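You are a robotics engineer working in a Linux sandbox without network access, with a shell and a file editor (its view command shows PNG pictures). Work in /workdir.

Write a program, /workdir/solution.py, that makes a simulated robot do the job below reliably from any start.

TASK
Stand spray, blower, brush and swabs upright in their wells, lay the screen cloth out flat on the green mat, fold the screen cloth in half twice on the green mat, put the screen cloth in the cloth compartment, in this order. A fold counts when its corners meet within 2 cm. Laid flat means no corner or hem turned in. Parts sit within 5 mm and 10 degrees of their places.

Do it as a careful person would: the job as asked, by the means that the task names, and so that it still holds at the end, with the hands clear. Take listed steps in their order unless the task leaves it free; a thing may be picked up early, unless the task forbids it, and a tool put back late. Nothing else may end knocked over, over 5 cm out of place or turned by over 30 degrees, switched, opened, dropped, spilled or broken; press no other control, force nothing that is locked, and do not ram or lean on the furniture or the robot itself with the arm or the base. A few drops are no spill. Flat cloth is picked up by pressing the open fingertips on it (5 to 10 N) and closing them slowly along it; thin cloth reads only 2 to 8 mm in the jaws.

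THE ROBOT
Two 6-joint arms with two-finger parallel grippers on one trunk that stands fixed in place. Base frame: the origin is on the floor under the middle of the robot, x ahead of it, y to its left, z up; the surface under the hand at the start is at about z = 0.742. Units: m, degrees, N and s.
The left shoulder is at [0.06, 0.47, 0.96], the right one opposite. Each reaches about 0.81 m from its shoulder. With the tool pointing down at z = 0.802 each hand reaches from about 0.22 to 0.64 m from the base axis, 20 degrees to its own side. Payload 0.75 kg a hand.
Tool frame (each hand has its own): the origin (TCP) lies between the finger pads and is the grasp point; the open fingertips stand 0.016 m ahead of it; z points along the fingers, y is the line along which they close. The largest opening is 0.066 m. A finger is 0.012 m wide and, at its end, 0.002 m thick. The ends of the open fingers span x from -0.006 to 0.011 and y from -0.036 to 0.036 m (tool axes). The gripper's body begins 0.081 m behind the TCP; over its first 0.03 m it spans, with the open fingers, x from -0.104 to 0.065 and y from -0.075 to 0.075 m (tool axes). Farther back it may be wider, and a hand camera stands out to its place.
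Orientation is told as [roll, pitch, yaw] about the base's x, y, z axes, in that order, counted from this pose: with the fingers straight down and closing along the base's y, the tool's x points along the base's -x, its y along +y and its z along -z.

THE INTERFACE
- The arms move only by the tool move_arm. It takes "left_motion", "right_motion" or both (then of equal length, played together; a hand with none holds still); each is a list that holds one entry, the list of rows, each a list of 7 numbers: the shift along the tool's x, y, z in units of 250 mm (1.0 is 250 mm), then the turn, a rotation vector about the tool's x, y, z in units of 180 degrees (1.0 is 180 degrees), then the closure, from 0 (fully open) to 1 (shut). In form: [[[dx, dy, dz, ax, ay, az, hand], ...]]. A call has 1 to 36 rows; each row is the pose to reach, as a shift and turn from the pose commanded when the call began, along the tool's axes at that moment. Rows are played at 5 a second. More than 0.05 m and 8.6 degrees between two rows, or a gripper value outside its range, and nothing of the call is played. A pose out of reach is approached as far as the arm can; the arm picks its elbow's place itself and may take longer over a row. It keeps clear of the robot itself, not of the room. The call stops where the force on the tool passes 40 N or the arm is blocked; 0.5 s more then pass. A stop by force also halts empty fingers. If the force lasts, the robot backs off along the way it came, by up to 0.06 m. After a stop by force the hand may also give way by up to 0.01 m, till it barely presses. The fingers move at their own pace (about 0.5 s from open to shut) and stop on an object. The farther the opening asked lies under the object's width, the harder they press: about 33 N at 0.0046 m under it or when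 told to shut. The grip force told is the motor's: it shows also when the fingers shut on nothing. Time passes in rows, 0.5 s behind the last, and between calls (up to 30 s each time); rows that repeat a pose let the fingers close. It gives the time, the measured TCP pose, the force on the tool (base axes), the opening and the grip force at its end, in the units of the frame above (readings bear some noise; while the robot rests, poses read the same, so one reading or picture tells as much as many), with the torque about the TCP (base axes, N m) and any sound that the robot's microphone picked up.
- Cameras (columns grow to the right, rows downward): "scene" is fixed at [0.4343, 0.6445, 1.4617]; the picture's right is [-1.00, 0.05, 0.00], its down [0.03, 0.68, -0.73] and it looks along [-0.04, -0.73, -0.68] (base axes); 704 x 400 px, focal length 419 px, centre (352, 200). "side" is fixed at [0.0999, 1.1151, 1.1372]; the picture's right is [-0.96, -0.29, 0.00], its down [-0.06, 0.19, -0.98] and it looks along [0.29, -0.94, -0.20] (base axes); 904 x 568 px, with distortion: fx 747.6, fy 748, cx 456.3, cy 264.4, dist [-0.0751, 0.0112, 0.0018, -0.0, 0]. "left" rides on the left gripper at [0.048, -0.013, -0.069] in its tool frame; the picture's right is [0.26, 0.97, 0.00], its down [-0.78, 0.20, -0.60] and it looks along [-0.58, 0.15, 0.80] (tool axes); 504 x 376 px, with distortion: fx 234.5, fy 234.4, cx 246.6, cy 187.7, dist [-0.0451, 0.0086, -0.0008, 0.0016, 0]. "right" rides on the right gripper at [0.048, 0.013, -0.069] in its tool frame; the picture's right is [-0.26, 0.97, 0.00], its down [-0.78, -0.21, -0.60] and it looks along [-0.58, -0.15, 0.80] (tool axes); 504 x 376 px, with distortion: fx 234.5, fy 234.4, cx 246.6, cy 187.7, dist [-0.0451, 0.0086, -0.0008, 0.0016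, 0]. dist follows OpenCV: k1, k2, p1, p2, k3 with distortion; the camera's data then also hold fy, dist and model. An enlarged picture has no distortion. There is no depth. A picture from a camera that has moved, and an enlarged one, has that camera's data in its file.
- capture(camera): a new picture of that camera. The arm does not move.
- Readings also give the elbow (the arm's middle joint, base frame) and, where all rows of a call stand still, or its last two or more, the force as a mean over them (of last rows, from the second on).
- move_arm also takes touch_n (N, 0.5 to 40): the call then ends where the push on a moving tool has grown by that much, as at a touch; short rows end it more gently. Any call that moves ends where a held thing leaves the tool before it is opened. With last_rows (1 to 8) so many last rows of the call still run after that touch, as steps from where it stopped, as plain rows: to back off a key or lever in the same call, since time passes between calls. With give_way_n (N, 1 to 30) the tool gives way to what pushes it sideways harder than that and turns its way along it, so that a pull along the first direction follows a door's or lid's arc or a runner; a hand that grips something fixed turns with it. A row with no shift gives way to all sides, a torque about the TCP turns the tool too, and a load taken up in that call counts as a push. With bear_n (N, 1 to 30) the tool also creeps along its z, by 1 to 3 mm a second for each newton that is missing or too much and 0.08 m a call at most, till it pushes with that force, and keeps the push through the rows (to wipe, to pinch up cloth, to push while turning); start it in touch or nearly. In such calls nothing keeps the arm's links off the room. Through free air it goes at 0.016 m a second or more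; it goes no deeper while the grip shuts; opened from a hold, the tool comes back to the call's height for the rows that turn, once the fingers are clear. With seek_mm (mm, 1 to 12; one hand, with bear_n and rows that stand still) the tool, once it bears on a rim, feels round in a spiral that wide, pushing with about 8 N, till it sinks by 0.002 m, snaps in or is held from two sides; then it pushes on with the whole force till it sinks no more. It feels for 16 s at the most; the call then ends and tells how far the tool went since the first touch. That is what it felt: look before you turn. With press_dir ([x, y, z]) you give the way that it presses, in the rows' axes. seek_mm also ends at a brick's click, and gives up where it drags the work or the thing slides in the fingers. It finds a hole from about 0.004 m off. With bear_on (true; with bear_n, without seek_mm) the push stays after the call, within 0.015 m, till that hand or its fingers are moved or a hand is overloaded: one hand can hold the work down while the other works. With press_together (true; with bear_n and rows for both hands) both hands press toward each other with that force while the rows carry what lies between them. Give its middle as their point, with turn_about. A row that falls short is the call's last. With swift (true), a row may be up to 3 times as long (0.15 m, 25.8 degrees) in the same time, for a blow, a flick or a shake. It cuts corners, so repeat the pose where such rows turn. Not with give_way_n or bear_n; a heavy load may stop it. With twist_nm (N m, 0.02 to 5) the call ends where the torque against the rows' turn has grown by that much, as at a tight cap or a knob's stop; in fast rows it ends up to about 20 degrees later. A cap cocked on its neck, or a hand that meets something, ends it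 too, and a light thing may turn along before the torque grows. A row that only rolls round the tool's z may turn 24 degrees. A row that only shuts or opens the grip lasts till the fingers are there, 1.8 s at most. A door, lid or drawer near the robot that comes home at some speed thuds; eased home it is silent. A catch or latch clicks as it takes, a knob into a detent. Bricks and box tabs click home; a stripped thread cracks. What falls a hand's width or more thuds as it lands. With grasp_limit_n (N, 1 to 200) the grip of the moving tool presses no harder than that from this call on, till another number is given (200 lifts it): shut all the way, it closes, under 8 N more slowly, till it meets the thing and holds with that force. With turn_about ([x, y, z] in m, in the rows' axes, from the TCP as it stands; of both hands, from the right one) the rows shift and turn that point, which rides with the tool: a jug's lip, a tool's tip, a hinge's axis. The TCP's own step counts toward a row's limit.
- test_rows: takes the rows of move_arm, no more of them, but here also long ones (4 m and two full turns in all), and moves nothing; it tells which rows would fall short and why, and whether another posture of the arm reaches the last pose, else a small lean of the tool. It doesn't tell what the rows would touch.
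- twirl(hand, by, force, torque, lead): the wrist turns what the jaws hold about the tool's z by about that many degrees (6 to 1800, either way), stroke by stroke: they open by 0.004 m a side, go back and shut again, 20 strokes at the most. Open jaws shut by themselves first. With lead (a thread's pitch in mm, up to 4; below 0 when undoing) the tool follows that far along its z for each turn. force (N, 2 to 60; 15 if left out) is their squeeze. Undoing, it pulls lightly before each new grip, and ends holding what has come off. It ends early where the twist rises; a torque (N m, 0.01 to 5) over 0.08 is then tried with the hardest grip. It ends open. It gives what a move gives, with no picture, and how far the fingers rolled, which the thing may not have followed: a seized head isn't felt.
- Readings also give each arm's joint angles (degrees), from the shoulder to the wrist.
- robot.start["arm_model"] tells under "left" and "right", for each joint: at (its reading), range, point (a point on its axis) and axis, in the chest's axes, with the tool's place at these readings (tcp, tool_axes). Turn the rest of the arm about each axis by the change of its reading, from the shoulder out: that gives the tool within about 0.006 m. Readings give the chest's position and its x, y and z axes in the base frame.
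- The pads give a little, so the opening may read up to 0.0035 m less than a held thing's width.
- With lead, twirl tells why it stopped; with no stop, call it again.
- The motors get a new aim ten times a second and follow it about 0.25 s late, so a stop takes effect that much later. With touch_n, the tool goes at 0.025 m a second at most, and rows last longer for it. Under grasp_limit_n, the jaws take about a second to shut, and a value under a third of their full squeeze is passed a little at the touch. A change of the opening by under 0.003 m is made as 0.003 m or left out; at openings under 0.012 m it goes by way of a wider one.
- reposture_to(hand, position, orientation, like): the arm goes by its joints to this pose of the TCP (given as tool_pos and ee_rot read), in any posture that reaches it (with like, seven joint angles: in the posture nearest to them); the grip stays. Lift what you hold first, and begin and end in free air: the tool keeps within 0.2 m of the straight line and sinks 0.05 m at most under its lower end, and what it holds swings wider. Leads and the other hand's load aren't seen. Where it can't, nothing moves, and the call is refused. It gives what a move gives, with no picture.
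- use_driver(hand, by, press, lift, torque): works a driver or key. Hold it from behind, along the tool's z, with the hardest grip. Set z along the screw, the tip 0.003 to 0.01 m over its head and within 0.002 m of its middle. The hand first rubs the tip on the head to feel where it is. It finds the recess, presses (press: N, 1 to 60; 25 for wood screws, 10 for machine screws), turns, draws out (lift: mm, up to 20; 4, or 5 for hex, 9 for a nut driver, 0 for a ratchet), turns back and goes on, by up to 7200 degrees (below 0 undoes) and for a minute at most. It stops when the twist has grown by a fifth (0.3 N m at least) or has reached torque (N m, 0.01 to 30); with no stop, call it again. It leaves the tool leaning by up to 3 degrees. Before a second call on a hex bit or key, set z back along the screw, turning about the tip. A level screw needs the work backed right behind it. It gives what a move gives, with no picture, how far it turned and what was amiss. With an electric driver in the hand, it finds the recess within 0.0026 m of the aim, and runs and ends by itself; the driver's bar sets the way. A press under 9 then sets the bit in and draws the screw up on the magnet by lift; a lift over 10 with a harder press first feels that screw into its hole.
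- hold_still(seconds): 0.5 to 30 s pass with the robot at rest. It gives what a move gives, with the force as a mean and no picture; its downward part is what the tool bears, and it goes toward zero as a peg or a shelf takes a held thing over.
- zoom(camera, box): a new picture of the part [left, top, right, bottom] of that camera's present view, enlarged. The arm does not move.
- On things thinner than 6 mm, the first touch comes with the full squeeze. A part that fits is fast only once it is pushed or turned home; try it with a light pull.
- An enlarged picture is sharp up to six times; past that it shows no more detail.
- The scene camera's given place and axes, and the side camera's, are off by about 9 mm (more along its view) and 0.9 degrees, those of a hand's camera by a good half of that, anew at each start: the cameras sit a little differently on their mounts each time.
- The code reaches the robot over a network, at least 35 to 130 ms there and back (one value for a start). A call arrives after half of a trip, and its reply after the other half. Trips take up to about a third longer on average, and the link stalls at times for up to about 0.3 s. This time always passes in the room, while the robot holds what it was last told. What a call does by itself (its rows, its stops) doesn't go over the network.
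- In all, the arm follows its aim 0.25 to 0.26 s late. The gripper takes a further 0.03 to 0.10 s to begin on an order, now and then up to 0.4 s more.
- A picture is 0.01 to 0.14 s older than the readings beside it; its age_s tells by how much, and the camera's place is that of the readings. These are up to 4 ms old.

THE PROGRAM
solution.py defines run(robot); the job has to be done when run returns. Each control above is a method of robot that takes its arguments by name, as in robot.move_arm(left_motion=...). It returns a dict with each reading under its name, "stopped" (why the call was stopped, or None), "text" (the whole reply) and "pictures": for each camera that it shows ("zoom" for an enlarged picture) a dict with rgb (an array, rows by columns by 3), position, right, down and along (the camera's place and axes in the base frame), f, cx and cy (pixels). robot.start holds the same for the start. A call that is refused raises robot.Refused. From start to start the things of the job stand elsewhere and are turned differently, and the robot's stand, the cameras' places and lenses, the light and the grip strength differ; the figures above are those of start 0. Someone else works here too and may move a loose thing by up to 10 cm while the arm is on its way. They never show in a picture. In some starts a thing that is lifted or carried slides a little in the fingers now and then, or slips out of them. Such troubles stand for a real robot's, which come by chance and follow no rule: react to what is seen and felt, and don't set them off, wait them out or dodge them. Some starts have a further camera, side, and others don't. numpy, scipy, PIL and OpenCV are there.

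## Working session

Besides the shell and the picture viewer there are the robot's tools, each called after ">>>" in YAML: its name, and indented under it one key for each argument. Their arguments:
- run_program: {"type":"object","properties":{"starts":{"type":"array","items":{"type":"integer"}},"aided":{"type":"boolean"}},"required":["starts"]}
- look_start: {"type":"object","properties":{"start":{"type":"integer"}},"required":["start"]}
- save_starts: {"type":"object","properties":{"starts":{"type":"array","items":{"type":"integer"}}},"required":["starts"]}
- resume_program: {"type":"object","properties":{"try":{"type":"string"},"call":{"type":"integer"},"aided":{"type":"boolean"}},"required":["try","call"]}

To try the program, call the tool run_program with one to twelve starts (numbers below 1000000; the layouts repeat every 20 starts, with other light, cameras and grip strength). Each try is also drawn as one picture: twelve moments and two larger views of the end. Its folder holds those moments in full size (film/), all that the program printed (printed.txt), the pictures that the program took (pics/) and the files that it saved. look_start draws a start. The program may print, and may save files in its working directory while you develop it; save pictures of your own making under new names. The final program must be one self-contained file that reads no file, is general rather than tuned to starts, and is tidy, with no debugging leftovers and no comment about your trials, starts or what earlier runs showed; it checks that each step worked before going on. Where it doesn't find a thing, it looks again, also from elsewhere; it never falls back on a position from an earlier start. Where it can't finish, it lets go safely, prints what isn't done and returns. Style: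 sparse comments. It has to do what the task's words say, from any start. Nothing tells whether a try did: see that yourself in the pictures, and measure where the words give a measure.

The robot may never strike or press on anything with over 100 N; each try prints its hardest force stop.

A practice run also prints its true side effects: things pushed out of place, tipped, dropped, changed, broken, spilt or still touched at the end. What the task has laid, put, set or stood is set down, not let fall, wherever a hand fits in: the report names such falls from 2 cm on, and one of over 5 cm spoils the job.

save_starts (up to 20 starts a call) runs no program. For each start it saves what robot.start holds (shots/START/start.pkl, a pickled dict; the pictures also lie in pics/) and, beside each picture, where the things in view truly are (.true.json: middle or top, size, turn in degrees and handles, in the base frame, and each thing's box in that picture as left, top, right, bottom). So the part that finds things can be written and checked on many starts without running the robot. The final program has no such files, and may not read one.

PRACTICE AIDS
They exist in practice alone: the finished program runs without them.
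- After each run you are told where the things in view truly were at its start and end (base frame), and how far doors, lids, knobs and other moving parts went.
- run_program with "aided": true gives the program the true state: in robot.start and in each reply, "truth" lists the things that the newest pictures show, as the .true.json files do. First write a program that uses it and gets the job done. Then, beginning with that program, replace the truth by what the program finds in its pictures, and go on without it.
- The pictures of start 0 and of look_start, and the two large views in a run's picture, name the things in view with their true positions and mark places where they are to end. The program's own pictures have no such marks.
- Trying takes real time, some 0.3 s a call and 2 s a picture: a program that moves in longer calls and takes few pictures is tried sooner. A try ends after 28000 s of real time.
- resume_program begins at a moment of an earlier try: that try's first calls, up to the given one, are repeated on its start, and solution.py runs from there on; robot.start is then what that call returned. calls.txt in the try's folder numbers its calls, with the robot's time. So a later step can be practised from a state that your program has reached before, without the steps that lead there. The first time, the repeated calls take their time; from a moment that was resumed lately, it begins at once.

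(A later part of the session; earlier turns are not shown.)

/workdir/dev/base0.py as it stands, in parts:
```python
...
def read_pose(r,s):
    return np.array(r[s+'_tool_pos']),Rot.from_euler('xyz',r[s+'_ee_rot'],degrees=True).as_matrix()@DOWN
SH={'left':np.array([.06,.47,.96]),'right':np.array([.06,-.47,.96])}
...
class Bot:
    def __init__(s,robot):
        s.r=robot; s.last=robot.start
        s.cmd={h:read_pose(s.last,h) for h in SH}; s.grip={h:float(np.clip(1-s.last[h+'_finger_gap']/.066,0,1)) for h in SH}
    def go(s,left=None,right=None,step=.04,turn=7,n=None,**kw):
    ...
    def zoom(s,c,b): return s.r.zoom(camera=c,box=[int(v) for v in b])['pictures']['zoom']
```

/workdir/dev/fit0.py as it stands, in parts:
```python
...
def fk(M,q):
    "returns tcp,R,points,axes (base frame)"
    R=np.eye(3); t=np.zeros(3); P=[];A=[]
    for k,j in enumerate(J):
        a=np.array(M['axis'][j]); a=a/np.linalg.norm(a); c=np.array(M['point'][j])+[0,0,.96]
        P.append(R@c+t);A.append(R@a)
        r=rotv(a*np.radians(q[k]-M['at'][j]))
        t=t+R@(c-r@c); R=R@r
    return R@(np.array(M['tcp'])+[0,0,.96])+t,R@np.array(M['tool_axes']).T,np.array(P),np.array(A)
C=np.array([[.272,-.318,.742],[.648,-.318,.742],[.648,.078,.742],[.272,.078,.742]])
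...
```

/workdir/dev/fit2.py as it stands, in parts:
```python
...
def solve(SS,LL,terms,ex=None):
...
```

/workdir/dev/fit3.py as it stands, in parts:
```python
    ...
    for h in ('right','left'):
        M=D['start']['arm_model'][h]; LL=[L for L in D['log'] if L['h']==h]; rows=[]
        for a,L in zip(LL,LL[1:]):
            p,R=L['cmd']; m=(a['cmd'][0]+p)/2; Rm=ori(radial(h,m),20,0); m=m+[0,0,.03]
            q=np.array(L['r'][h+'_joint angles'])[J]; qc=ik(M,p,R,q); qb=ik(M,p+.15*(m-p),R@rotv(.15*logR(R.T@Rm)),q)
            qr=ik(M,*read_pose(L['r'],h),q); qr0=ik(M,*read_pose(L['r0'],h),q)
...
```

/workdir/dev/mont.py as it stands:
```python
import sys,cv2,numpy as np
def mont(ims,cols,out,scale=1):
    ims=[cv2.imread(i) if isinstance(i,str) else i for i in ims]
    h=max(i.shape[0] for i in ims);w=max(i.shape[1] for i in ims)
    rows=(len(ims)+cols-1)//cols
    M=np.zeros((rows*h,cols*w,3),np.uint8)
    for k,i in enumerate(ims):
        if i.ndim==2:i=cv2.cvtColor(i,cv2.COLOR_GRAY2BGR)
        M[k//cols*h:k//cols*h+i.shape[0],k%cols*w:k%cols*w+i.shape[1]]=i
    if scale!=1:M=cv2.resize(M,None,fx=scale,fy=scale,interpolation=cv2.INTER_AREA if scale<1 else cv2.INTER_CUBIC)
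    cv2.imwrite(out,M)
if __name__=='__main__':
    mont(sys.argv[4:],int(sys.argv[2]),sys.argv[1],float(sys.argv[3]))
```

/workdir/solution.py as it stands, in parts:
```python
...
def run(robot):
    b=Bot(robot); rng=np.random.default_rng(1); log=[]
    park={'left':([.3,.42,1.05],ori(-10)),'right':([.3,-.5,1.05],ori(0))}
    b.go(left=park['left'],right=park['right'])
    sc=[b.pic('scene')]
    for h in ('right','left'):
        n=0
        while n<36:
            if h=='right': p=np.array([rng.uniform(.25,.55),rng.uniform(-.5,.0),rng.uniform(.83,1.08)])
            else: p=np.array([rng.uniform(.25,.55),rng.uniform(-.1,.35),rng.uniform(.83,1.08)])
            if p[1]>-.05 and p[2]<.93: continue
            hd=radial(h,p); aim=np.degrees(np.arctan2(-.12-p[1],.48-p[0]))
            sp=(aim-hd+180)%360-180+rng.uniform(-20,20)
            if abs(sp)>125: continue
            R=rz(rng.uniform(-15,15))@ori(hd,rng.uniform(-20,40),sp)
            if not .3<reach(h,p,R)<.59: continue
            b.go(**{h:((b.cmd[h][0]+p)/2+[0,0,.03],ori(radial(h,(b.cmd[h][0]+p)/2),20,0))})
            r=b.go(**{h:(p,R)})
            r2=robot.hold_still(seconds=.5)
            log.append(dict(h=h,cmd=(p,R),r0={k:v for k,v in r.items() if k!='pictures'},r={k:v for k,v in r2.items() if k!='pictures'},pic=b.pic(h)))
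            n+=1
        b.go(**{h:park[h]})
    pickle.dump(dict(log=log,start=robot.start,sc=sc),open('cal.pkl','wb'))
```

```bash
cd /workdir; mkdir -p src
cat > src/a_geometry.py <<'E'
"""Packs a cleaning kit: four upright items into their wells, then the cloth, flattened and folded twice."""
import itertools

import cv2
import numpy as np
from scipy.ndimage import gaussian_filter, map_coordinates
from scipy.optimize import least_squares
from scipy.spatial.transform import Rotation

HANDS = ("left", "right")
TABLE_Z = 0.740
MAT_Z = 0.742
UP = np.array([0.0, 0.0, 1.0])
POINTING_DOWN = np.diag([-1.0, 1.0, -1.0])
JAW = 0.066
TIP = 0.016


class GiveUp(Exception):
    """A step could not be done."""


# ---------------------------------------------------------------- geometry

def norm(v):
    return np.linalg.norm(v, axis=-1)


def unit(v):
    v = np.asarray(v, float)
    return v / np.maximum(norm(v), 1e-12)[..., None]


def rotation(vector):
    return cv2.Rodrigues(np.asarray(vector, float))[0]


def turn_between(a, b):
    """Rotation vector, in base axes, that takes orientation a to b."""
    return Rotation.from_matrix(b @ a.T).as_rotvec()


def yawed(degrees):
    return rotation(UP * np.radians(degrees))


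def facing(heading, lean=0.0, spin=0.0):
    """Fingers down, rolled by spin, then leaning towards the heading."""
    return yawed(heading) @ rotation([0, -np.radians(lean), 0]) @ yawed(spin) @ POINTING_DOWN


def bearing(v):
    return np.degrees(np.arctan2(v[1], v[0]))


def towards(degrees):
    return np.array([np.cos(np.radians(degrees)), np.sin(np.radians(degrees))])


def wrap(degrees, period=360.0):
    return (degrees + period / 2) % period - period / 2


def at(xy, z):
    return np.array([xy[0], xy[1], z], float)


def left_of(v):
    return np.stack([-v[..., 1], v[..., 0]], -1)


def blobs(mask, least=1):
    """Connected parts of a mask, largest first."""
    count, labels, stats, _ = cv2.connectedComponentsWithStats(mask.astype(np.uint8))
    order = 1 + np.argsort(-stats[1:, cv2.CC_STAT_AREA])
    return [labels == k for k in order if stats[k, cv2.CC_STAT_AREA] >= least]


def morph(mask, operation, size):
    kernel = cv2.getStructuringElement(cv2.MORPH_ELLIPSE, (size, size))
    return cv2.morphologyEx(mask.astype(np.uint8), operation, kernel) > 0


def sample(image, pixels, outside=np.nan):
    where = np.moveaxis(np.asarray(pixels)[..., ::-1], -1, 0)
    return map_coordinates(image, where, order=1, cval=outside)


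class View:
    """A picture and the pose of the camera that took it."""

    def __init__(self, picture):
        self.rgb = picture["rgb"]
        self.size = np.array(self.rgb.shape[1::-1])
        self.focal = np.array([picture["f"], picture.get("fy", picture["f"])])
        self.centre = np.array([picture["cx"], picture["cy"]]) - 0.5
        self.dist = np.asarray(picture.get("dist", np.zeros(5)), float)
        u, _, v = np.linalg.svd(np.array([picture["right"], picture["down"], picture["along"]]).T)
        self.told = (np.array(picture["position"], float), u @ v)
        self.position, self.axes = self.told

    def project(self, points, pose=None):
        position, axes = pose or (self.position, self.axes)
        c = (np.asarray(points) - position) @ axes
        depth = np.maximum(c[..., 2], 1e-4)
        x, y = c[..., 0] / depth, c[..., 1] / depth
        k1, k2, p1, p2, k3 = self.dist
        r = np.minimum(x * x + y * y, 3.0)
        s = 1 + r * (k1 + r * (k2 + r * k3))
        near = r < 3.0
        xd = x * s + near * (2 * p1 * x * y + p2 * (r + 2 * x * x))
        yd = y * s + near * (p1 * (r + 2 * y * y) + 2 * p2 * x * y)
        return np.stack([xd, yd], -1) * self.focal + self.centre

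    def rays(self, pixels):
        pixels = np.asarray(pixels, float)
        flat = ((pixels - self.centre) / self.focal).reshape(-1, 1, 2)
        flat = cv2.undistortPoints(flat, np.eye(3), self.dist).reshape(pixels.shape)
        return unit(np.concatenate([flat, np.ones(flat.shape[:-1] + (1,))], -1) @ self.axes.T)

    def on_plane(self, pixels, z):
        rays = self.rays(pixels)
        return self.position + rays * ((z - self.position[2]) / np.minimum(rays[..., 2:], -1e-3))

    def inside(self, pixels, margin=0):
        return np.all((pixels >= margin) & (pixels <= self.size - 1 - margin), -1)

    def colours(self, blur=0.8):
        """Log brightness and the log ratios red/green and blue/green."""
        log = np.log(gaussian_filter(self.rgb.astype(np.float32), (blur, blur, 0)) + 3)
        return log.mean(2), log[..., 0] - log[..., 1], log[..., 2] - log[..., 1]


class Raster:
    """A grid on a level plane, onto which views are warped. Rows run along x, columns along y."""

    def __init__(self, low, high, step):
        self.low, self.step = np.asarray(low, float), step
        self.shape = tuple(np.ceil((np.asarray(high) - self.low) / step).astype(int))
        self.xy = self.low + np.moveaxis(np.indices(self.shape), 0, -1) * step

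    def warp(self, view, image, z, outside=0):
        pixels = view.project(np.dstack([self.xy, np.full(self.shape, z)]))
        pixels = np.clip(pixels, -1e4, 1e4).astype(np.float32)
        return cv2.remap(image.astype(np.float32), pixels, None, cv2.INTER_LINEAR, borderValue=[outside] * 3)

    def cells(self, xy):
        """Points as (column, row), the order that OpenCV uses."""
        return ((np.asarray(xy)[..., :2] - self.low) / self.step)[..., ::-1]

    def points(self, cells):
        return self.low + np.asarray(cells, float)[..., ::-1] * self.step
E
cat > src/b_arms.py <<'E'
# ---------------------------------------------------------------- arms

JOINTS = [0, 1, 3, 4, 5, 6]
FRICTION_LAG = np.radians([0.10, 0.80, 0.35, 0.30, 0.15, 0.05])
# Error terms of an arm: joint zeros, sag per N m, stand shift, camera shift, camera turn.
ERROR_MEAN = np.r_[np.zeros(6), np.radians([0, 0.04, 0.13, 0, -0.3, 0]), np.zeros(9)]
ERROR_SPREAD = np.r_[np.radians([1, 1, 1, 3, 1.5, 3]), np.radians([0.01, 0.03, 0.05, 0.3, 0.2, 0.1]),
                     [0.003] * 3, [0.005] * 3, np.radians([0.5] * 3)]


class Arm:
    """Kinematics of one arm, with the errors between its readings and its true pose."""

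    def __init__(self, side, start):
        model = start["arm_model"][side]
        chest, chest_axes = np.array(start["chest position"]), np.array(start["chest axes"]).T
        self.side = side
        self.zero = np.radians(model["at"])[JOINTS]
        self.limits = np.radians(model["range"])[JOINTS]
        self.pivots = chest + np.array(model["point"])[JOINTS] @ chest_axes.T
        self.hinges = unit(np.array(model["axis"])[JOINTS] @ chest_axes.T)
        u, _, v = np.linalg.svd(chest_axes @ np.array(model["tool_axes"]).T)
        self.home = (chest + chest_axes @ model["tcp"], u @ v)
        self.shoulder = self.pivots[1]
        self.hand_length = norm(self.home[0] - self.pivots[4])
        self.span = norm(self.pivots[2] - self.pivots[1]) + norm(self.pivots[4] - self.pivots[2])
        position, axes = View(start["pictures"][side]).told
        tcp = np.array(start[side + "_tool_pos"])
        self.mount = (self.home[1].T @ (position - tcp), self.home[1].T @ axes)
        self.errors = ERROR_MEAN.copy()
        self.joints = self.zero.copy()
        self.read(start)
        self.wanted = self.joints.copy()
        self.aim = self.forward(self.joints)[:2]
        self.goal = self.pose
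        self.closure = float(np.clip(1 - self.gap / JAW, 0, 1))

    def forward(self, joints):
        turn, shift, pivots, hinges = np.eye(3), np.zeros(3), [], []
        for pivot, hinge, angle in zip(self.pivots, self.hinges, joints - self.zero):
            pivots.append(turn @ pivot + shift)
            hinges.append(turn @ hinge)
            step = rotation(hinge * angle)
            shift = shift + turn @ (pivot - step @ pivot)
            turn = turn @ step
        return turn @ self.home[0] + shift, turn @ self.home[1], np.array(pivots), np.array(hinges)

    def inverse(self, position, axes, joints):
        for _ in range(25):
            p, r, pivots, hinges = self.forward(joints)
            miss = np.r_[position - p, turn_between(r, axes)]
            if norm(miss) < 2e-5:
                break
            jacobian = np.vstack([np.cross(hinges, p - pivots).T, hinges.T])
            step = np.linalg.solve(jacobian.T @ jacobian + 1e-5 * np.eye(6), jacobian.T @ miss)
            joints = joints + step * min(1.0, 0.3 / norm(step))
        return joints

    def torques(self, joints):
        tcp, axes, pivots, hinges = self.forward(joints)
        centres = np.array([pivots[0], *((pivots[1:5] + pivots[2:6]) / 2), tcp - axes @ [0.01, 0, 0.095]])
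        weights = -9.81 * np.outer([0, 0.8, 0.35, 0.4, 0.12, 0.55], UP)
        return np.array([np.cross(centres[j:] - pivots[j], weights[j:]).sum(0) @ hinges[j] for j in range(6)])

    def true_pose(self, joints, errors=None, torques=None):
        errors = self.errors if errors is None else errors
        torques = self.torques(joints) if torques is None else torques
        position, axes = self.forward(joints + errors[:6] + errors[6:12] * torques)[:2]
        return position + errors[12:15], axes

    def joints_for(self, pose, seed):
        """The joint readings at which the tool truly has this pose."""
        joints = self.inverse(pose[0] - self.errors[12:15], pose[1], seed + self.errors[:6]) - self.errors[:6]
        return joints - self.errors[6:12] * self.torques(joints)

    def camera(self, tool, errors=None):
        errors = self.errors if errors is None else errors
        return (tool[0] + tool[1] @ (self.mount[0] + errors[15:18]),
                tool[1] @ rotation(errors[18:21]) @ self.mount[1])

    def joints_of(self, view):
        axes = view.told[1] @ self.mount[1].T
        return self.inverse(view.told[0] - axes @ self.mount[0], axes, self.joints)

    def read(self, reply):
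        axes = Rotation.from_euler("xyz", reply[self.side + "_ee_rot"], degrees=True).as_matrix() @ POINTING_DOWN
        rough = np.radians(reply[self.side + "_joint angles"])[JOINTS]
        self.joints = self.inverse(np.array(reply[self.side + "_tool_pos"]), axes, rough)
        self.gap = reply[self.side + "_finger_gap"]

    @property
    def pose(self):
        return self.true_pose(self.joints)

    def outward(self, point):
        return bearing(np.asarray(point)[:2] - self.shoulder[:2])

    def slack(self, position, axes):
        """How much farther the wrist could be stretched out at this pose."""
        return self.span - 0.008 - norm(position - self.hand_length * axes[:, 2] - self.shoulder)

    def least_lean(self, point, heading=None, spare=0.005):
        """The smallest lean at which the point is in reach, or None."""
        heading = self.outward(point) if heading is None else heading
        return next((lean for lean in range(0, 76) if self.slack(point, facing(heading, lean)) > spare), None)

    def blend(self, a, b, part):
        """Orientation between two poses; the roll goes the way round that the wrist allows."""
        def split(pose):
            axis = np.cross(-UP, pose[1][:, 2])
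            tilt = unit(axis) * np.arctan2(norm(axis), -pose[1][2, 2])
            out = self.outward(pose[0])
            return np.r_[tilt, out + wrap(bearing(-(rotation(-tilt) @ pose[1])[:, 0]) - out)]
        mixed = split(a) * (1 - part) + split(b) * part
        return rotation(mixed[:3]) @ facing(mixed[3])

    def line(self, start, end, count):
        return [(start[0] + (end[0] - start[0]) * k / count, self.blend(start, end, k / count))
                for k in range(1, count + 1)]

    def rows_needed(self, start, end, speed):
        path = [start] + self.line(start, end, 4)
        turn = sum(norm(turn_between(a[1], b[1])) for a, b in zip(path, path[1:]))
        return max(1, int(np.ceil(max(norm(end[0] - start[0]) / (speed / 5), np.degrees(turn) / 6.5))))


class Rig:
    """The robot, moved and looked through in true coordinates."""

    def __init__(self, robot):
        self.robot = robot
        self.arms = {side: Arm(side, robot.start) for side in HANDS}
        self.scene = View(robot.start["pictures"]["scene"]).told
        self.reply = robot.start

    def take(self, reply):
        self.reply = reply
        for arm in self.arms.values():
            arm.read(reply)
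        return reply

    def send(self, plans, **options):
        """Plays lists of (joint aims, closure). Gives the reason of a stop, or None."""
        rows = {side: [(*self.arms[side].forward(q)[:2], closure) for q, closure in plan]
                for side, plan in plans.items()}
        last = {side: (*self.arms[side].aim, 0) for side in plans}
        steps = []
        for row in zip(*rows.values()):
            row = dict(zip(rows, row))
            turns = {side: turn_between(last[side][1], row[side][1]) for side in row}
            parts = 1 + int(max(max(norm(row[s][0] - last[s][0]) / 0.049, norm(turns[s]) / 0.147) for s in row))
            for part in np.arange(1, parts + 1) / parts:
                steps.append({s: (last[s][0] + (row[s][0] - last[s][0]) * part,
                                  rotation(turns[s] * part) @ last[s][1], row[s][2]) for s in row})
            last = row
        calls = -(-len(steps) // 36)
        for chunk in np.array_split(np.arange(len(steps)), calls):
            motions = {}
            for side in plans:
                origin, axes = self.arms[side].aim
                motions[side + "_motion"] = [[
                    [*map(float, axes.T @ (p - origin) / 0.25), *map(float, axes.T @ turn_between(axes, r) / np.pi),
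                     float(np.clip(closure, 0, 1))] for p, r, closure in (steps[k][side] for k in chunk)]]
            reply = self.take(self.robot.move_arm(**motions, **options))
            for side in plans:
                arm = self.arms[side]
                arm.aim, arm.closure = steps[chunk[-1]][side][:2], steps[chunk[-1]][side][2]
                if reply["stopped"] or "bear_n" in options:
                    arm.aim, arm.goal, arm.wanted = arm.forward(arm.joints)[:2], arm.pose, arm.joints
            if reply["stopped"]:
                return reply["stopped"]
        return None

    def follow(self, paths, closures=None, **options):
        """Follows equally long lists of true poses, leading each joint by its friction."""
        plans = {}
        for side, path in paths.items():
            arm = self.arms[side]
            joints = [arm.wanted]
            for pose in path:
                joints.append(arm.joints_for(pose, joints[-1]))
            shut = np.broadcast_to((closures or {}).get(side, arm.closure), len(path))
            leads = FRICTION_LAG * np.tanh(np.diff(joints, axis=0) / np.radians(0.1))
            plans[side] = list(zip(joints[1:] + leads, shut))
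            plans[side] += [plans[side][-1], (joints[-1], shut[-1])]
            arm.goal, arm.wanted = path[-1], joints[-1]
        return self.send(plans, **options)

    def move(self, speed=0.17, closures=None, **routes):
        """Goes in straight lines through a pose, or a list of poses, for each hand given."""
        routes = {side: route if isinstance(route, list) else [route] for side, route in routes.items()}
        paths = {side: [self.arms[side].goal] for side in routes}
        for leg in zip(*routes.values()):
            count = max(self.arms[side].rows_needed(paths[side][-1], end, speed) for side, end in zip(routes, leg))
            for side, end in zip(routes, leg):
                paths[side] += self.arms[side].line(paths[side][-1], end, count)
        return self.follow({side: path[1:] for side, path in paths.items()}, closures)

    def settle(self, *sides, within=0.001):
        """Nudges the joints until the tools are at their goals."""
        extra = {side: np.zeros(6) for side in sides}
        for _ in range(4):
            plans = {}
            for side in sides:
                arm = self.arms[side]
                miss = arm.wanted - arm.joints
                if norm(arm.pose[0] - arm.goal[0]) > within or norm(miss) > np.radians(0.8):
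                    extra[side] = np.where(extra[side] * miss > 0, extra[side], 0) + 0.7 * miss
                    push = arm.wanted + extra[side] + 0.8 * FRICTION_LAG * np.tanh(miss / np.radians(0.05))
                    plans[side] = [(push, arm.closure)] * 2 + [(arm.wanted, arm.closure)]
            if not plans or self.send(plans):
                return

    def synchronise(self, side):
        """Makes the controller's aim known again; only in free air."""
        arm = self.arms[side]
        position, axes = arm.forward(arm.wanted)[:2]
        angles = Rotation.from_matrix(axes @ POINTING_DOWN).as_euler("xyz", degrees=True)
        like = np.zeros(7)
        like[JOINTS] = np.degrees(arm.wanted)
        try:
            self.take(self.robot.reposture_to(hand=side, position=position.tolist(), orientation=angles.tolist(),
                                              like=like.tolist()))
            arm.aim = (position, axes)
        except self.robot.Refused:
            pass

    def jaws(self, openings, rows=2, **options):
        """Sets the opening, in metres, of each hand given."""
        plans = {side: [(self.arms[side].inverse(*self.arms[side].aim, self.arms[side].wanted), closure)
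                        for closure in np.linspace(self.arms[side].closure, 1 - opening / JAW, rows + 1)[1:]]
                 for side, opening in openings.items()}
        return self.send(plans, **options)

    def look(self, camera, box=None):
        if box is None:
            view = View(self.robot.capture(camera=camera)["pictures"][camera])
        else:
            view = View(self.robot.zoom(camera=camera, box=[int(v) for v in box])["pictures"]["zoom"])
        view.camera, view.tool = camera, None
        if camera == "scene":
            view.position, view.axes = self.scene
        else:
            arm = self.arms[camera]
            view.joints, view.gap = arm.joints_of(view), arm.gap
            view.tool = arm.true_pose(view.joints)
            view.position, view.axes = arm.camera(view.tool)
        return view

    def look_at(self, camera, points, margin=1.15):
        """An enlarged picture that takes in these points."""
        frame = View(self.robot.start["pictures"][camera])
        pose = self.scene if camera == "scene" else self.arms[camera].camera(self.arms[camera].pose)
        pixels = np.clip(frame.project(points, pose), 0, frame.size)
        low, high = pixels.min(0), pixels.max(0)
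        half = frame.size / 2 * np.clip(((high - low) * margin / frame.size).max(), 1 / 6, 1)
        middle = np.clip((low + high) / 2, half, frame.size - half)
        if half[0] > 0.45 * frame.size[0]:
            return self.look(camera)
        return self.look(camera, np.round(np.r_[middle - half, middle + half]))

    def parked(self, side):
        arm = self.arms[side]
        out = 12.0 if side == "left" else -20.0
        return at(arm.shoulder[:2] + 0.27 * towards(out), 1.03), facing(out)

    def park(self, *sides):
        self.move(speed=0.22, **{side: self.parked(side) for side in sides or HANDS})
E
cat > src/c_calibration.py <<'E'
# ---------------------------------------------------------------- calibration on the mat

# Tool positions from the mat's middle, with lean and spin, from which the hand cameras see the mat.
SURVEY = {
    "right": [(-0.16, -0.36, 1.02, 0, 50), (-0.02, -0.33, 0.88, 15, 80), (0.08, -0.30, 0.95, -5, 100),
              (0.06, -0.16, 1.04, 0, 70), (-0.08, -0.20, 0.86, 5, 20), (-0.18, -0.14, 0.90, 25, -10),
              (-0.16, -0.02, 1.05, -20, -30), (-0.18, 0.10, 0.93, 5, -85), (-0.04, 0.10, 0.98, 30, -60),
              (-0.12, -0.06, 1.08, -10, 10)],
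    "left": [(-0.12, 0.50, 1.00, -10, -65), (0.06, 0.46, 0.96, 10, -75), (0.18, 0.36, 0.97, 40, -95),
             (0.02, 0.30, 1.06, 0, -45), (-0.14, 0.32, 0.95, 5, -5), (-0.20, 0.18, 1.06, -10, 30),
             (-0.18, 0.08, 0.92, 30, 60), (-0.08, 0.08, 0.95, 45, 10), (0.02, 0.16, 0.94, 40, -45),
             (-0.12, 0.24, 1.08, -15, -15)],
}


class Rectangle:
    def __init__(self, centre, yaw, size):
        self.centre, self.yaw, self.size = np.array(centre, float), float(yaw), np.array(size, float)
        self.axes = np.array([towards(yaw), towards(yaw + 90)])

    @classmethod
    def around(cls, points):
        centre, size, yaw = cv2.minAreaRect(np.float32(points) * 1000)
        swap = round((yaw - wrap(yaw, 90)) / 90) % 2
        return cls(np.array(centre) / 1000, wrap(yaw, 90), np.array(size[::-1] if swap else size) / 1000)

    def point(self, local):
        return self.centre + np.asarray(local) @ self.axes

    def local(self, xy):
        return (np.asarray(xy)[..., :2] - self.centre) @ self.axes.T

    def corners(self, z=None):
        xy = self.point(np.array([[-1, -1], [1, -1], [1, 1], [-1, 1]]) * self.size / 2)
        return xy if z is None else np.c_[xy, np.full(4, z)]


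def greenness(view):
    _, red, blue = view.colours(1.0)
    return -(red + blue) / 2


def rough_mat(view):
    grid = Raster((0.15, -0.7), (0.9, 0.5), 0.004)
    green = gaussian_filter(grid.warp(view, greenness(view), MAT_Z), 1.0)
    parts = blobs(morph(green > np.median(green) + 0.075, cv2.MORPH_OPEN, 7), 0.04 / grid.step ** 2)
    return Rectangle.around(grid.xy[parts[0]]) if parts else None


def mat_outline(mat, spots, position):
    """Points on the mat's outline, given as (side, part); near sides show their lower edge."""
    corners = mat.corners()
    side = spots[:, 0].astype(int)
    start, end = corners[side], corners[(side + 1) % 4]
    near = (left_of(end - start) * (position[:2] - start)).sum(1) < 0
    return np.c_[start + (end - start) * spots[:, 1:2], np.where(near, TABLE_Z, MAT_Z)]


def mat_edges(view, mat, reach):
    """Steps from mat to table near the expected outline: rows of (side, part, pixel, normal)."""
    spots = np.array(list(itertools.product(range(4), np.linspace(0.03, 0.97, 40))))
    points = mat_outline(mat, spots, view.position)
    pixels = view.project(points)
    normals = left_of(unit(view.project(mat_outline(mat, spots + [0, 0.002], view.position)) - pixels))
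    offsets = np.arange(-reach - 6, reach + 6.1, 0.5)
    lines = pixels[:, None] + offsets[:, None] * normals[:, None]
    light, green = sample(view.rgb.mean(2), lines), sample(greenness(view), lines)
    k = np.arange(12, len(offsets) - 12)
    inner, outer = k[:, None] - np.arange(6, 13), k[:, None] + np.arange(6, 13)
    dark, bright = light[:, inner].mean(2), light[:, outer].mean(2)
    fits = ((bright > 1.35 * dark) & (green[:, inner].mean(2) > green[:, outer].mean(2) + 0.06)
            & (green[:, outer].mean(2) < 0.07) & (abs(light[:, k + 6] - light[:, k + 12]) < 0.25 * (bright - dark)))
    step = np.where(fits, light[:, k + 2] - light[:, k - 2], 0)
    found = []
    for i in np.flatnonzero(step.max(1) > 6):
        best = k[step[i].argmax()]
        weight = np.diff(light[i, best - 5:best + 6]).clip(0) ** 2
        offset = weight @ (offsets[best - 5:best + 5] + 0.25) / weight.sum()
        found.append(np.r_[spots[i], pixels[i] + offset * normals[i], normals[i]])
    return np.array(found).reshape(-1, 6)


def edge_misses(view, mat, edges, pose):
    pixels = view.project(mat_outline(mat, edges, pose[0]), pose)
    return ((pixels - edges[:, 2:4]) * edges[:, 4:6]).sum(1)


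def align_to_mat(view, mat, reaches, spread=(0.03, 0.1)):
    """Fits the view's pose to the mat and gives the edge points that agree with it."""
    position, axes = view.position, view.axes
    change, edges = np.zeros(6), np.zeros((0, 6))
    for reach in reaches:
        edges = mat_edges(view, mat, reach)
        if len(edges) < 12:
            return edges[:0]

        def misses(x):
            return np.r_[edge_misses(view, mat, edges, (position + x[:3], rotation(x[3:]) @ axes)),
                         x / np.repeat(spread, 3)]
        change = least_squares(misses, change, loss="soft_l1", f_scale=0.5).x
        view.position, view.axes = position + change[:3], rotation(change[3:]) @ axes
    return edges[abs(edge_misses(view, mat, edges, (view.position, view.axes))) < 1.0]


def adjust(rig, mat, views):
    """Fits both arms' error terms and the mat to all edge points at once."""
    count = len(ERROR_MEAN)
    first = np.r_[mat.centre, mat.yaw, mat.size]
    spread = np.r_[ERROR_SPREAD, ERROR_SPREAD, 0.03, 0.03, 3.0, 0.02, 0.02]
    mean = np.r_[ERROR_MEAN, ERROR_MEAN, first]
    torques = [rig.arms[view.camera].torques(view.joints) for view in views]

    def unpack(x):
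        x = mean + x * spread
        return {"left": x[:count], "right": x[count:2 * count]}, Rectangle(x[-5:-3], x[-3], x[-2:])

    def pose_of(view, load, errors):
        arm = rig.arms[view.camera]
        return arm.camera(arm.true_pose(view.joints, errors[view.camera], load), errors[view.camera])

    def misses(x):
        errors, guess = unpack(x)
        edge = np.concatenate([edge_misses(view, guess, view.edges, pose_of(view, load, errors))
                               for view, load in zip(views, torques)])
        return np.r_[0.8 * edge / (1 + (edge / 0.7) ** 2) ** 0.25, x]

    now = np.r_[rig.arms["left"].errors, rig.arms["right"].errors, first]
    fit = least_squares(misses, (now - mean) / spread, max_nfev=25)
    errors, mat = unpack(fit.x)
    for side in HANDS:
        rig.arms[side].errors = errors[side]
    for view, load in zip(views, torques):
        view.position, view.axes = pose_of(view, load, errors)
    return mat, float(np.median(abs(fit.fun[:-len(mean)])))


def find_mat(rig):
    mat = rough_mat(rig.look("scene"))
    for y in (-0.35, -0.1):
        if mat is None:
            spot = np.array([0.33, y, 1.1])
            rig.move(right=(spot, facing(rig.arms["right"].outward(spot), -15)))
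            mat = rough_mat(rig.look("right"))
    if mat is None:
        raise GiveUp("the green mat was not found")
    return mat


def calibrate(rig):
    """Finds the mat, and on it the errors of both arms and of the scene camera."""
    for side in HANDS:
        rig.synchronise(side)
    rig.move(**{side: (at(arm.goal[0], max(arm.goal[0][2], 1.02)), arm.goal[1]) for side, arm in rig.arms.items()},
             closures={side: 0.0 for side in HANDS})
    rig.park()
    mat, views = find_mat(rig), []
    for side, spots in SURVEY.items():
        arm = rig.arms[side]
        for dx, dy, z, lean, spin in spots:
            point = at(mat.centre + [dx, dy], z)
            least = arm.least_lean(point, spare=0.015)
            if least is not None and least <= 55:
                rig.move(speed=0.22, **{side: (point, facing(arm.outward(point), max(lean, least) if least else lean, spin))})
                views.append(rig.look(side))
                views[-1].edges = align_to_mat(views[-1], mat, (35, 10, 3))
        rig.park(side)
    mat, _ = adjust(rig, mat, [view for view in views if len(view.edges)])
    for reach in (5, 2):
        for view in views:
            arm = rig.arms[view.camera]
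            view.position, view.axes = arm.camera(arm.true_pose(view.joints))
            view.edges = mat_edges(view, mat, reach)
        mat, miss = adjust(rig, mat, [view for view in views if len(view.edges)])
    if miss > 0.8 or any(sum(len(v.edges) for v in views if v.camera == side) < 200 for side in HANDS):
        raise GiveUp("the arms could not be calibrated on the mat")
    for arm in rig.arms.values():
        arm.goal = arm.true_pose(arm.wanted)
    scene = rig.look("scene")
    align_to_mat(scene, mat, (20, 6, 3))
    rig.scene = (scene.position, scene.axes)
    scene = rig.look_at("scene", mat.corners(MAT_Z))
    align_to_mat(scene, mat, (8, 3), spread=(0.01, 0.02))
    rig.scene = (scene.position, scene.axes)
    return mat, views
E
cat > dev/build.py <<'E'
import sys,glob
parts=sorted(glob.glob('/workdir/src/[a-y]_*.py'))
main=sys.argv[1] if len(sys.argv)>1 else '/workdir/src/z_run.py'
lib='\n\n'.join(open(p).read() for p in parts)
open('/workdir/dev/lib.py','w').write(lib)
if main!='lib':
    pre='' if main.endswith('z_run.py') else open('/workdir/dev/devtools.py').read()+'\n\n'
    open('/workdir/solution.py','w').write(lib+'\n\n'+pre+open(main).read())
E
cat > dev/devtools.py <<'E'
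import pickle, time, os, traceback
np.set_printoptions(linewidth=200, suppress=True, precision=3)
class Spy:
    """dev wrapper: counts calls, keeps truth"""
    def __init__(s, robot, n0=0):
        s._r = robot; s.start = robot.start; s.Refused = robot.Refused; s.n = n0; s.truth = {}; s.time = 0
        s._note(robot.start)
    def _note(s, r):
        for t in r.get('truth') or []: s.truth[t['name']] = t
        s.time = r.get('time_s', s.time)
    def __getattr__(s, name):
        if name.startswith('_'): raise AttributeError(name)
        f = getattr(s._r, name)
        def g(**k):
            s.n += 1
            r = f(**k); s._note(r)
            if r.get('stopped'): print('   [%d] %s stopped: %s' % (s.n, name, r['stopped']))
            return r
        return g
def checkpoint(name, rig, **things):
    spy = rig.robot; rig.robot = None
    pickle.dump(dict(rig=rig.__dict__ | dict(arms={k: a.__dict__ for k, a in rig.arms.items()}), n=spy.n, start=spy.start,
                     things={k: (type(v).__name__, v.__dict__) for k, v in things.items()}), open(name + '.ckpt', 'wb'))
    rig.robot = spy
    print('CHECKPOINT', name, 'call', spy.n, 'time', spy.time)
def restore(path, robot):
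    D = pickle.load(open(path, 'rb'))
    def make(cls, d):
        o = object.__new__(cls); o.__dict__.update(d); return o
    rig = make(Rig, D['rig']); rig.arms = {k: make(Arm, a) for k, a in rig.arms.items()}
    rig.robot = Spy(robot, D['n']); rig.robot.start = D['start']
    return rig, {k: make(globals()[c], d) for k, (c, d) in D['things'].items()}
def save(name, rgb): cv2.imwrite(name, np.ascontiguousarray(rgb[..., ::-1]))
E
cat > dev/x1.py <<'E'
def run(robot):
    rig = Rig(Spy(robot)); t=time.process_time()
    mat, views = calibrate(rig)
    print('cpu', time.process_time()-t, 'mat', mat.centre*1e3, mat.yaw, mat.size*1e3)
    for h,a in rig.arms.items(): print(h, np.degrees(a.errors[:12]), a.errors[12:18]*1e3, np.degrees(a.errors[18:]))
    print([ (len(v.edges), round(float(np.std(edge_misses(v,mat,v.edges,(v.position,v.axes)))),2)) for v in views])
    told=View(robot.start['pictures']['scene']).told
    print('scene', (rig.scene[0]-told[0])*1e3, np.degrees(turn_between(told[1],rig.scene[1])))
    pickle.dump([v.__dict__ for v in views],open('views.pkl','wb'))
    checkpoint('cal', rig, mat=mat)
    for h,pts in (('right',[(.5,-.2,.8),(.5,-.2,.765),(.34,-.1,.8),(.34,-.1,.765),(.6,-.25,.765)]),('left',[(.36,-.02,.88),(.4,-.08,.8),(.4,-.08,.765),(.52,-.05,.8),(.52,-.05,.77)])):
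        a=rig.arms[h]
        for p in pts:
            p=np.array(p); R=facing(a.outward(p),a.least_lean(p))
            rig.move(**{h:(p,R)}); e=(a.pose[0]-p)*1e3; n=rig.robot.n
            rig.settle(h); print(h,p,a.least_lean(p),e,'->',(a.pose[0]-p)*1e3,rig.robot.n-n,np.degrees(a.wanted-a.joints))
            if p[2]<.78:
                s=rig.send({h:[(a.wanted,0)]*4},bear_n=7,press_dir=(-R.T@UP).tolist()); print('   bear',s,(a.pose[0]+a.pose[1]@[0,0,TIP]),rig.reply.get(h+'_mean force'),rig.robot.time)
                rig.move(**{h:(p+[0,0,.04],R)}); print('   up',(a.pose[0]-a.goal[0])*1e3); rig.synchronise(h); print('   sync',(a.pose[0]-a.goal[0])*1e3,rig.robot.time)
        rig.move(**{h:(at(a.goal[0],.95),a.goal[1])}); rig.park(h)
    print(rig.reply['text'][:0])
E
python3 dev/build.py dev/x1.py
```

```text
(no output)
```

>>> run_program:
  starts: [1,6]

```text
start 1: the program ran to its end; ended at 177 s after 117 calls; force stops 1, the hardest at 40 N; side effects: none; picture: runs/004_start1/film.png
truly, at the start (base frame, m): spray bottle middle [0.466, 0.31, 0.799], turned -100.0 degrees; air blower middle [0.622, 0.128, 0.802], turned -150.0 degrees; dust brush middle [0.497, 0.107, 0.795], turned -90.0 degrees; swab tube middle [0.604, 0.2, 0.784], turned 38.0 degrees; screen cloth middle [0.379, 0.17, 0.76], its own corners [[0.34, 0.275, 0.741], [0.375, 0.176, 0.741], [0.485, 0.111, 0.741], [0.295, 0.144, 0.741]], 23% lying open; green mat top [0.46, -0.17, 0.742], turned 90.0 degrees; cloth compartment top [0.386, -0.505, 0.744], turned -90.0 degrees; video plug middle [0.51, 0.621, 0.746], turned -90.0 degrees; sound plug middle [0.513, 0.554, 0.745], turned -90.0 degrees; sound lead middle [0.376, 0.525, 0.743]; sound plug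 middle [0.513, 0.496, 0.745], turned -90.0 degrees; network plug middle [0.512, 0.429, 0.747], turned -90.0 degrees; network lead middle [0.376, 0.4, 0.743]
truly, at the end (base frame, m): spray bottle middle [0.466, 0.31, 0.799], turned -100.0 degrees; air blower middle [0.622, 0.128, 0.802], turned -150.0 degrees; dust brush middle [0.497, 0.107, 0.795], turned -90.0 degrees; swab tube middle [0.604, 0.2, 0.784], turned 38.0 degrees; screen cloth middle [0.379, 0.17, 0.76], its own corners [[0.34, 0.275, 0.741], [0.375, 0.176, 0.741], [0.485, 0.111, 0.741], [0.295, 0.144, 0.741]], 23% lying open; green mat top [0.46, -0.17, 0.742], turned 90.0 degrees; cloth compartment top [0.386, -0.505, 0.744], turned -90.0 degrees; sound lead middle [0.376, 0.525, 0.743]; network lead middle [0.376, 0.4, 0.743]; kit case middle [0.42, -0.505, 0.754], turned -90.0 degrees; sound plug middle [0.513, 0.554, 0.745], turned -90.0 degrees; sound plug middle [0.513, 0.496, 0.745], turned -90.0 degrees; video plug middle [0.51, 0.621, 0.746], turned -90.0 degrees; network plug middle [0.512, 0.429, 0.747], turned -90.0 degrees; network plug middle [0.512, 0.371, 0.747], turned -90.0 degrees
4] [ 0.568  2.051 -1.467  2.334  1.064 -6.521] [0.115 0.227 0.046]
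[(95, 0.46), (88, 0.37), (93, 0.23), (121, 0.18), (102, 0.25), (113, 0.36), (114, 0.24), (93, 0.21), (60, 0.16), (118, 0.25), (64, 0.21), (92, 0.21), (73, 0.13), (110, 0.38), (76, 0.19), (110, 0.36), (119, 0.35), (69, 0.48), (49, 0.2), (135, 0.25)]
scene [17.382 -7.615 -8.129] [ 0.447 -1.209  0.093]
CHECKPOINT cal call 49 time 68.2
right [ 0.5 -0.2  0.8] 0 [-6.033 -1.562 -7.575] -> [-3.146 -1.088 -7.112] 4 [-0.091 -0.654 -0.276  0.031  0.067 -0.153]
right [ 0.5   -0.2    0.765] 0 [-4.689 -2.503 -8.41 ] -> [-2.395 -0.621 -4.658] 4 [ 0.033 -0.441 -0.16  -0.341  0.039 -0.02 ]
   bear None [ 0.498 -0.2    0.74 ] [-1.08, -0.63, 8.17] 91.6
   up [ -4.55   -4.158 -24.551]
   sync [ -7.156  -4.926 -24.203] 93.9
right [ 0.34 -0.1   0.8 ] 0 [ -3.566  -7.395 -17.627] -> [-2.128 -2.063 -6.195] 4 [-0.063 -0.69  -0.156  0.021  0.009 -0.163]
right [ 0.34  -0.1    0.765] 0 [-2.986 -3.629 -6.126] -> [-2.277 -1.951 -3.243] 4 [-0.082 -0.341 -0.13   0.009 -0.254 -0.267]
   bear None [ 0.338 -0.102  0.739] [-0.96, -2.56, 6.26] 109.2
   up [ -3.428  -3.129 -18.553]
   sync [ -4.236  -4.22  -18.426] 111.5
right [ 0.6   -0.25   0.765] 0 [-4.502  0.989 -5.38 ] -> [-4.29  -0.392 -8.321] 4 [-0.203 -0.126 -1.408  0.24   0.951 -0.075]
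   bear None [ 0.596 -0.251  0.74 ] [18.15, 7.04, 11.04] 120.7
   up [ -7.744  -1.874 -30.299]
   sync [ -9.35   -2.556 -29.964] 123.0
left [ 0.36 -0.02  0.88] 0 [  6.986 -13.627  -7.87 ] -> [  7.795 -13.758  -2.413] 4 [ 0.004 -3.446  6.157 -0.178 -0.51   0.948]
left [ 0.4  -0.08  0.8 ] 16 [  6.055 -15.313   0.733] -> [  6.491 -11.691  -6.762] 4 [ 0.077 -6.854 12.318 -0.471 -4.822  1.159]
   [99] move_arm stopped: stopped in row 2 (left hand): the force on the tool passed its limit at 40 N (the readings are from after the stop); the commanded pose is now the measured one
left [ 0.4   -0.08   0.765] 16 [  4.666 -11.047   7.287] -> [ 2.935 -8.317  4.301] 3 [0. 0. 0. 0. 0. 0.]
   bear None [ 0.405 -0.092  0.744] [-7.35, 11.92, 4.16] 151.5
   up [ -3.725   5.749 -20.884]
   sync [ -3.824   5.749 -20.383] 153.8
left [ 0.52 -0.05  0.8 ] 31 [ -3.376   3.464 -17.089] -> [-0.534  0.695 -7.925] 4 [ 0.035 -0.924  0.494 -0.141 -0.089  0.357]
left [ 0.52 -0.05  0.77] 31 [ -2.133   3.285 -12.787] -> [ -3.846   3.82  -12.932] 4 [ 0.002 -0.407 -1.35  -0.15   0.644  0.142]
   bear None [ 0.523 -0.054  0.744] [-3.18, 3.3, 7.89] 168.8
   up [ -5.858   7.029 -32.993]
   sync [ -6.904   7.344 -33.445] 171.3

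start 6: the program ran to its end; ended at 185 s after 120 calls; force stops 1, the hardest at 48 N; side effects: none; picture: runs/004_start6/film.png
truly, at the start (base frame, m): spray bottle middle [0.511, 0.249, 0.799], turned 91.0 degrees; air blower middle [0.671, 0.176, 0.802], turned -88.0 degrees; dust brush middle [0.542, 0.131, 0.795], turned -78.0 degrees; swab tube middle [0.482, 0.164, 0.784], turned -115.0 degrees; screen cloth middle [0.394, 0.191, 0.761], its own corners [[0.369, 0.303, 0.741], [0.384, 0.193, 0.741], [0.502, 0.097, 0.755], [0.329, 0.212, 0.741]], 23% lying open; green mat top [0.46, -0.12, 0.742], turned 90.0 degrees; cloth compartment top [0.386, -0.455, 0.744], turned -90.0 degrees; network lead middle [0.376, 0.45, 0.743]; network plug middle [0.512, 0.421, 0.747], turned -90.0 degrees; network plug middle [0.512, 0.479, 0.747], turned -90.0 degrees
truly, at the end (base frame, m): spray bottle middle [0.511, 0.249, 0.799], turned 91.0 degrees; air blower middle [0.671, 0.176, 0.802], turned -88.0 degrees; dust brush middle [0.542, 0.131, 0.795], turned -78.0 degrees; swab tube middle [0.482, 0.164, 0.784], turned -115.0 degrees; screen cloth middle [0.394, 0.191, 0.761], its own corners [[0.369, 0.303, 0.741], [0.384, 0.193, 0.741], [0.502, 0.097, 0.755], [0.329, 0.212, 0.741]], 23% lying open; green mat top [0.46, -0.12, 0.742], turned 90.0 degrees; cloth compartment top [0.361, -0.516, 0.744], turned -67.0 degrees; sound lead middle [0.376, 0.575, 0.743]; network lead middle [0.376, 0.45, 0.743]; kit case middle [0.392, -0.503, 0.754], turned -67.0 degrees; sound plug middle [0.513, 0.546, 0.745], turned -90.0 degrees; network plug middle [0.512, 0.479, 0.747], turned -90.0 degrees; network plug middle [0.512, 0.421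, 0.747], turned -90.0 degrees
003] [ 0.181 -0.49  -0.96  -0.033 -0.629  0.47 ] [-0.115 -0.291 -0.034]
[(68, 0.56), (68, 0.56), (68, 0.54), (31, 0.21), (54, 0.55), (38, 0.6), (67, 0.26), (59, 0.38), (15, 0.26), (46, 0.59), (31, 0.17), (37, 0.09), (34, 0.11), (43, 0.12), (33, 0.24), (29, 0.42), (49, 0.12), (50, 0.13), (33, 0.12), (55, 0.12)]
scene [ -4.452  -5.321 -16.892] [-0.08  -0.406 -0.082]
CHECKPOINT cal call 49 time 67.0
   [56] move_arm stopped: stopped in row 9 (right hand): the force on the tool passed its limit at 48 N (the readings are from after the stop); the commanded pose is now the measured one
right [ 0.5 -0.2  0.8] 0 [ -1.797   4.878 -13.42 ] -> [-182.415 -176.201  -28.23 ] 6 [0. 0. 0. 0. 0. 0.]
right [ 0.5   -0.2    0.765] 0 [ 2.694 -4.892 -5.192] -> [ 3.327 -0.668 -0.3  ] 4 [ 0.184 -0.499  0.94   0.216 -0.464  0.38 ]
   bear None [ 0.505 -0.202  0.742] [-0.58, 0.31, 6.77] 100.0
   up [ -2.982  -4.448 -21.603]
   sync [ -4.812  -4.762 -22.085] 102.2
right [ 0.34 -0.1   0.8 ] 0 [ -3.815  -5.014 -14.959] -> [-0.827 -1.333 -2.2  ] 4 [-0.013 -0.171 -0.192  0.086  0.047  0.106]
right [ 0.34  -0.1    0.765] 0 [-3.27  -3.696 -5.775] -> [-0.974 -2.005 -3.393] 4 [ 0.021 -0.363 -0.116  0.097 -0.045 -0.342]
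   bear None [ 0.339 -0.101  0.743] [-3.97, -6.22, 11.26] 117.1
   up [ -2.053  -3.749 -20.152]
   sync [ -3.587  -5.654 -19.764] 119.3
right [ 0.6   -0.25   0.765] 0 [-6.81   3.394 -7.519] -> [-3.727 -0.379 -7.194] 4 [-0.112 -0.6   -0.223  0.02  -0.123 -0.264]
   bear None [ 0.596 -0.25   0.742] [-2.48, -0.86, 8.82] 128.5
   up [ -5.255  -2.869 -26.954]
   sync [ -8.004  -4.053 -25.86 ] 130.7
left [ 0.36 -0.02  0.88] 0 [ -2.847   2.112 -13.132] -> [-0.196  0.515 -1.701] 4 [-0.001 -0.408  0.459  0.031 -0.478  0.028]
left [ 0.4  -0.08  0.8 ] 16 [-3.06   3.002 -8.218] -> [-0.981  1.767 -3.566] 4 [ 0.015  0.254 -1.148 -0.025  0.624  0.1  ]
left [ 0.4   -0.08   0.765] 16 [-3.458  5.109 -6.342] -> [-2.097  2.72  -6.082] 4 [-0.042 -0.179 -0.689  0.04   0.101 -0.036]
   bear None [ 0.4   -0.081  0.743] [-9.8, 16.64, 9.44] 159.8
   up [ -4.155   5.331 -30.348]
   sync [ -4.732   6.274 -28.534] 162.0
left [ 0.52 -0.05  0.8 ] 31 [ -4.065   2.497 -18.844] -> [-0.931  1.838 -7.178] 4 [ 0.095 -0.268 -0.717 -0.247  0.568  0.419]
left [ 0.52 -0.05  0.77] 31 [ -2.271   3.489 -10.38 ] -> [ -3.032   2.632 -10.302] 4 [-0.02  -0.463 -0.769 -0.115  0.31   0.057]
   bear None [ 0.524 -0.055  0.746] [-11.2, 13.52, 7.59] 176.7
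   up [ -4.668   5.896 -31.464]
   sync [ -5.407   6.269 -32.855] 178.9
```

```bash
cd /workdir; head -4 runs/004_start6/printed.txt; head -4 runs/004_start1/printed.txt; sed -n '1,6p;48,70p' runs/004_start6/calls.txt | tr '\n' ';'; ls runs/004_start6/film; python3 dev/mont.py view/a.png 4 0.7 runs/004_start6/pics/0{05,07,09,11,29,31,33,35}_*.png 2>/dev/null || ls runs/004_start6/pics | head -30 | tr '\n' ' '
```

```text
cpu 8.386675895 mat [457.902  -5.527] 0.1926281276523054 [379.499 624.534]
left [-1.061 -0.502  0.188  2.875  0.22  -1.918  0.     0.027  0.125 -0.011 -0.276 -0.001] [-0.184  0.49   0.73   1.064 -1.584  2.561] [-0.479 -0.499  0.064]
right [-1.391 -0.504  0.321  4.321 -0.355 -1.425 -0.     0.011  0.066 -0.206 -0.161 -0.003] [ 0.181 -0.49  -0.96  -0.033 -0.629  0.47 ] [-0.115 -0.291 -0.034]
[(68, 0.56), (68, 0.56), (68, 0.54), (31, 0.21), (54, 0.55), (38, 0.6), (67, 0.26), (59, 0.38), (15, 0.26), (46, 0.59), (31, 0.17), (37, 0.09), (34, 0.11), (43, 0.12), (33, 0.24), (29, 0.42), (49, 0.12), (50, 0.13), (33, 0.12), (55, 0.12)]
cpu 8.270898603000001 mat [ 462.257 -172.835] -0.41440271707916365 [377.386 396.816]
left [ 0.446 -0.103 -0.09   0.272 -2.837 -2.309 -0.     0.025  0.099 -0.218 -0.329 -0.003] [-0.568 -2.05  -2.219  3.866 -3.226 -0.842] [ 0.046 -0.246  0.082]
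right [-0.591  0.091 -0.584 -0.15   1.264  1.77   0.     0.006  0.082  0.189 -0.049  0.004] [ 0.568  2.051 -1.467  2.334  1.064 -6.521] [0.115 0.227 0.046]
[(95, 0.46), (88, 0.37), (93, 0.23), (121, 0.18), (102, 0.25), (113, 0.36), (114, 0.24), (93, 0.21), (60, 0.16), (118, 0.25), (64, 0.21), (92, 0.21), (73, 0.13), (110, 0.38), (76, 0.19), (110, 0.36), (119, 0.35), (69, 0.48), (49, 0.2), (135, 0.25)]
1 0.8 s reposture_to;2 1.6 s reposture_to;3 2.8 s move_arm;4 5.9 s move_arm;5 5.9 s capture;6 10.0 s move_arm;48 73.1 s capture;49 73.2 s zoom;50 77.4 s move_arm;51 79.6 s move_arm;52 80.4 s move_arm;53 83.3 s move_arm;54 86.0 s move_arm;55 88.6 s move_arm;56 91.2 s move_arm;57 93.8 s move_arm;58 95.0 s move_arm;59 96.2 s move_arm;60 97.4 s move_arm;61 98.6 s move_arm;62 100.0 s move_arm;63 101.4 s move_arm;64 102.2 s reposture_to;65 104.5 s move_arm;66 105.7 s move_arm;67 107.0 s move_arm;68 108.2 s move_arm;69 109.4 s move_arm;70 110.8 s move_arm;00_0s.png
01_12s.png
02_27s.png
03_48s.png
04_67s.png
05_80s.png
06_96s.png
07_107s.png
08_126s.png
09_148s.png
10_166s.png
11_185s.png
000_left.json 000_left.png 000_right.json 000_right.png 000_scene.json 000_scene.png 000_side.json 000_side.png 006_scene.json 006_scene.png 008_right.json 008_right.png 011_right.json 011_right.png 013_right.json 013_right.png 015_right.json 015_right.png 018_right.json 018_right.png 020_right.json 020_right.png 022_right.json 022_right.png 025_right.json 025_right.png 027_right.json 027_right.png 030_right.json 030_right.png 
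```

```bash
cd /workdir; cat > solution.py <<'E'
import numpy as np
def run(robot):
    def show(n,r):
        extra=[l for l in r['text'].split('\n') if not l.startswith(('left','right_','chest','time','right j'))]
        print(n.ljust(12),r['time_s'],r['right_tool_pos'],r['right_ee_rot'],r['right_contact_force'],extra)
    def mv(d,n,**k): return robot.move_arm(right_motion=[[[*(np.array([-d[0],d[1],-d[2]])*i/n/.25),0,0,0,0] for i in range(1,n+1)]],**k)
    def holds():
        for s in (.5,3,8): show('  hold',robot.hold_still(seconds=s))
    show('start',robot.start)
    show('rep',robot.reposture_to(hand='right',position=[.5,-.2,.9],orientation=[0,0,0])); holds()
    show('rep+2cm',robot.reposture_to(hand='right',position=[.5,-.2,.92],orientation=[0,0,0])); holds()
    show('null',mv([0,0,0],1))
    show('down .80',mv([0,0,-.12],4)); holds()
    show('up .84',mv([0,0,.04],2)); holds()
    show('down .77',mv([0,0,-.07],3))
    show('bear',mv([0,0,0],6,bear_n=7)); holds()
    show('up 5',mv([0,0,.05],3)); holds()
    show('rep .81',robot.reposture_to(hand='right',position=[.5,-.2,.81],orientation=[0,0,0])); holds()
    show('touch',mv([0,0,-.08],8,touch_n=4)); holds()
    show('up 5',mv([0,0,.05],3)); holds()
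    show('rep .81',robot.reposture_to(hand='right',position=[.5,-.2,.81],orientation=[0,0,0])); holds()
    for k in range(4): show('x+2mm',mv([.002,0,0],1))
    for k in range(4): show('z+2mm',mv([0,0,.002],1))
    for k in range(4): show('z-2mm',mv([0,0,-.002],1))
E
```

```text
(no output)
```

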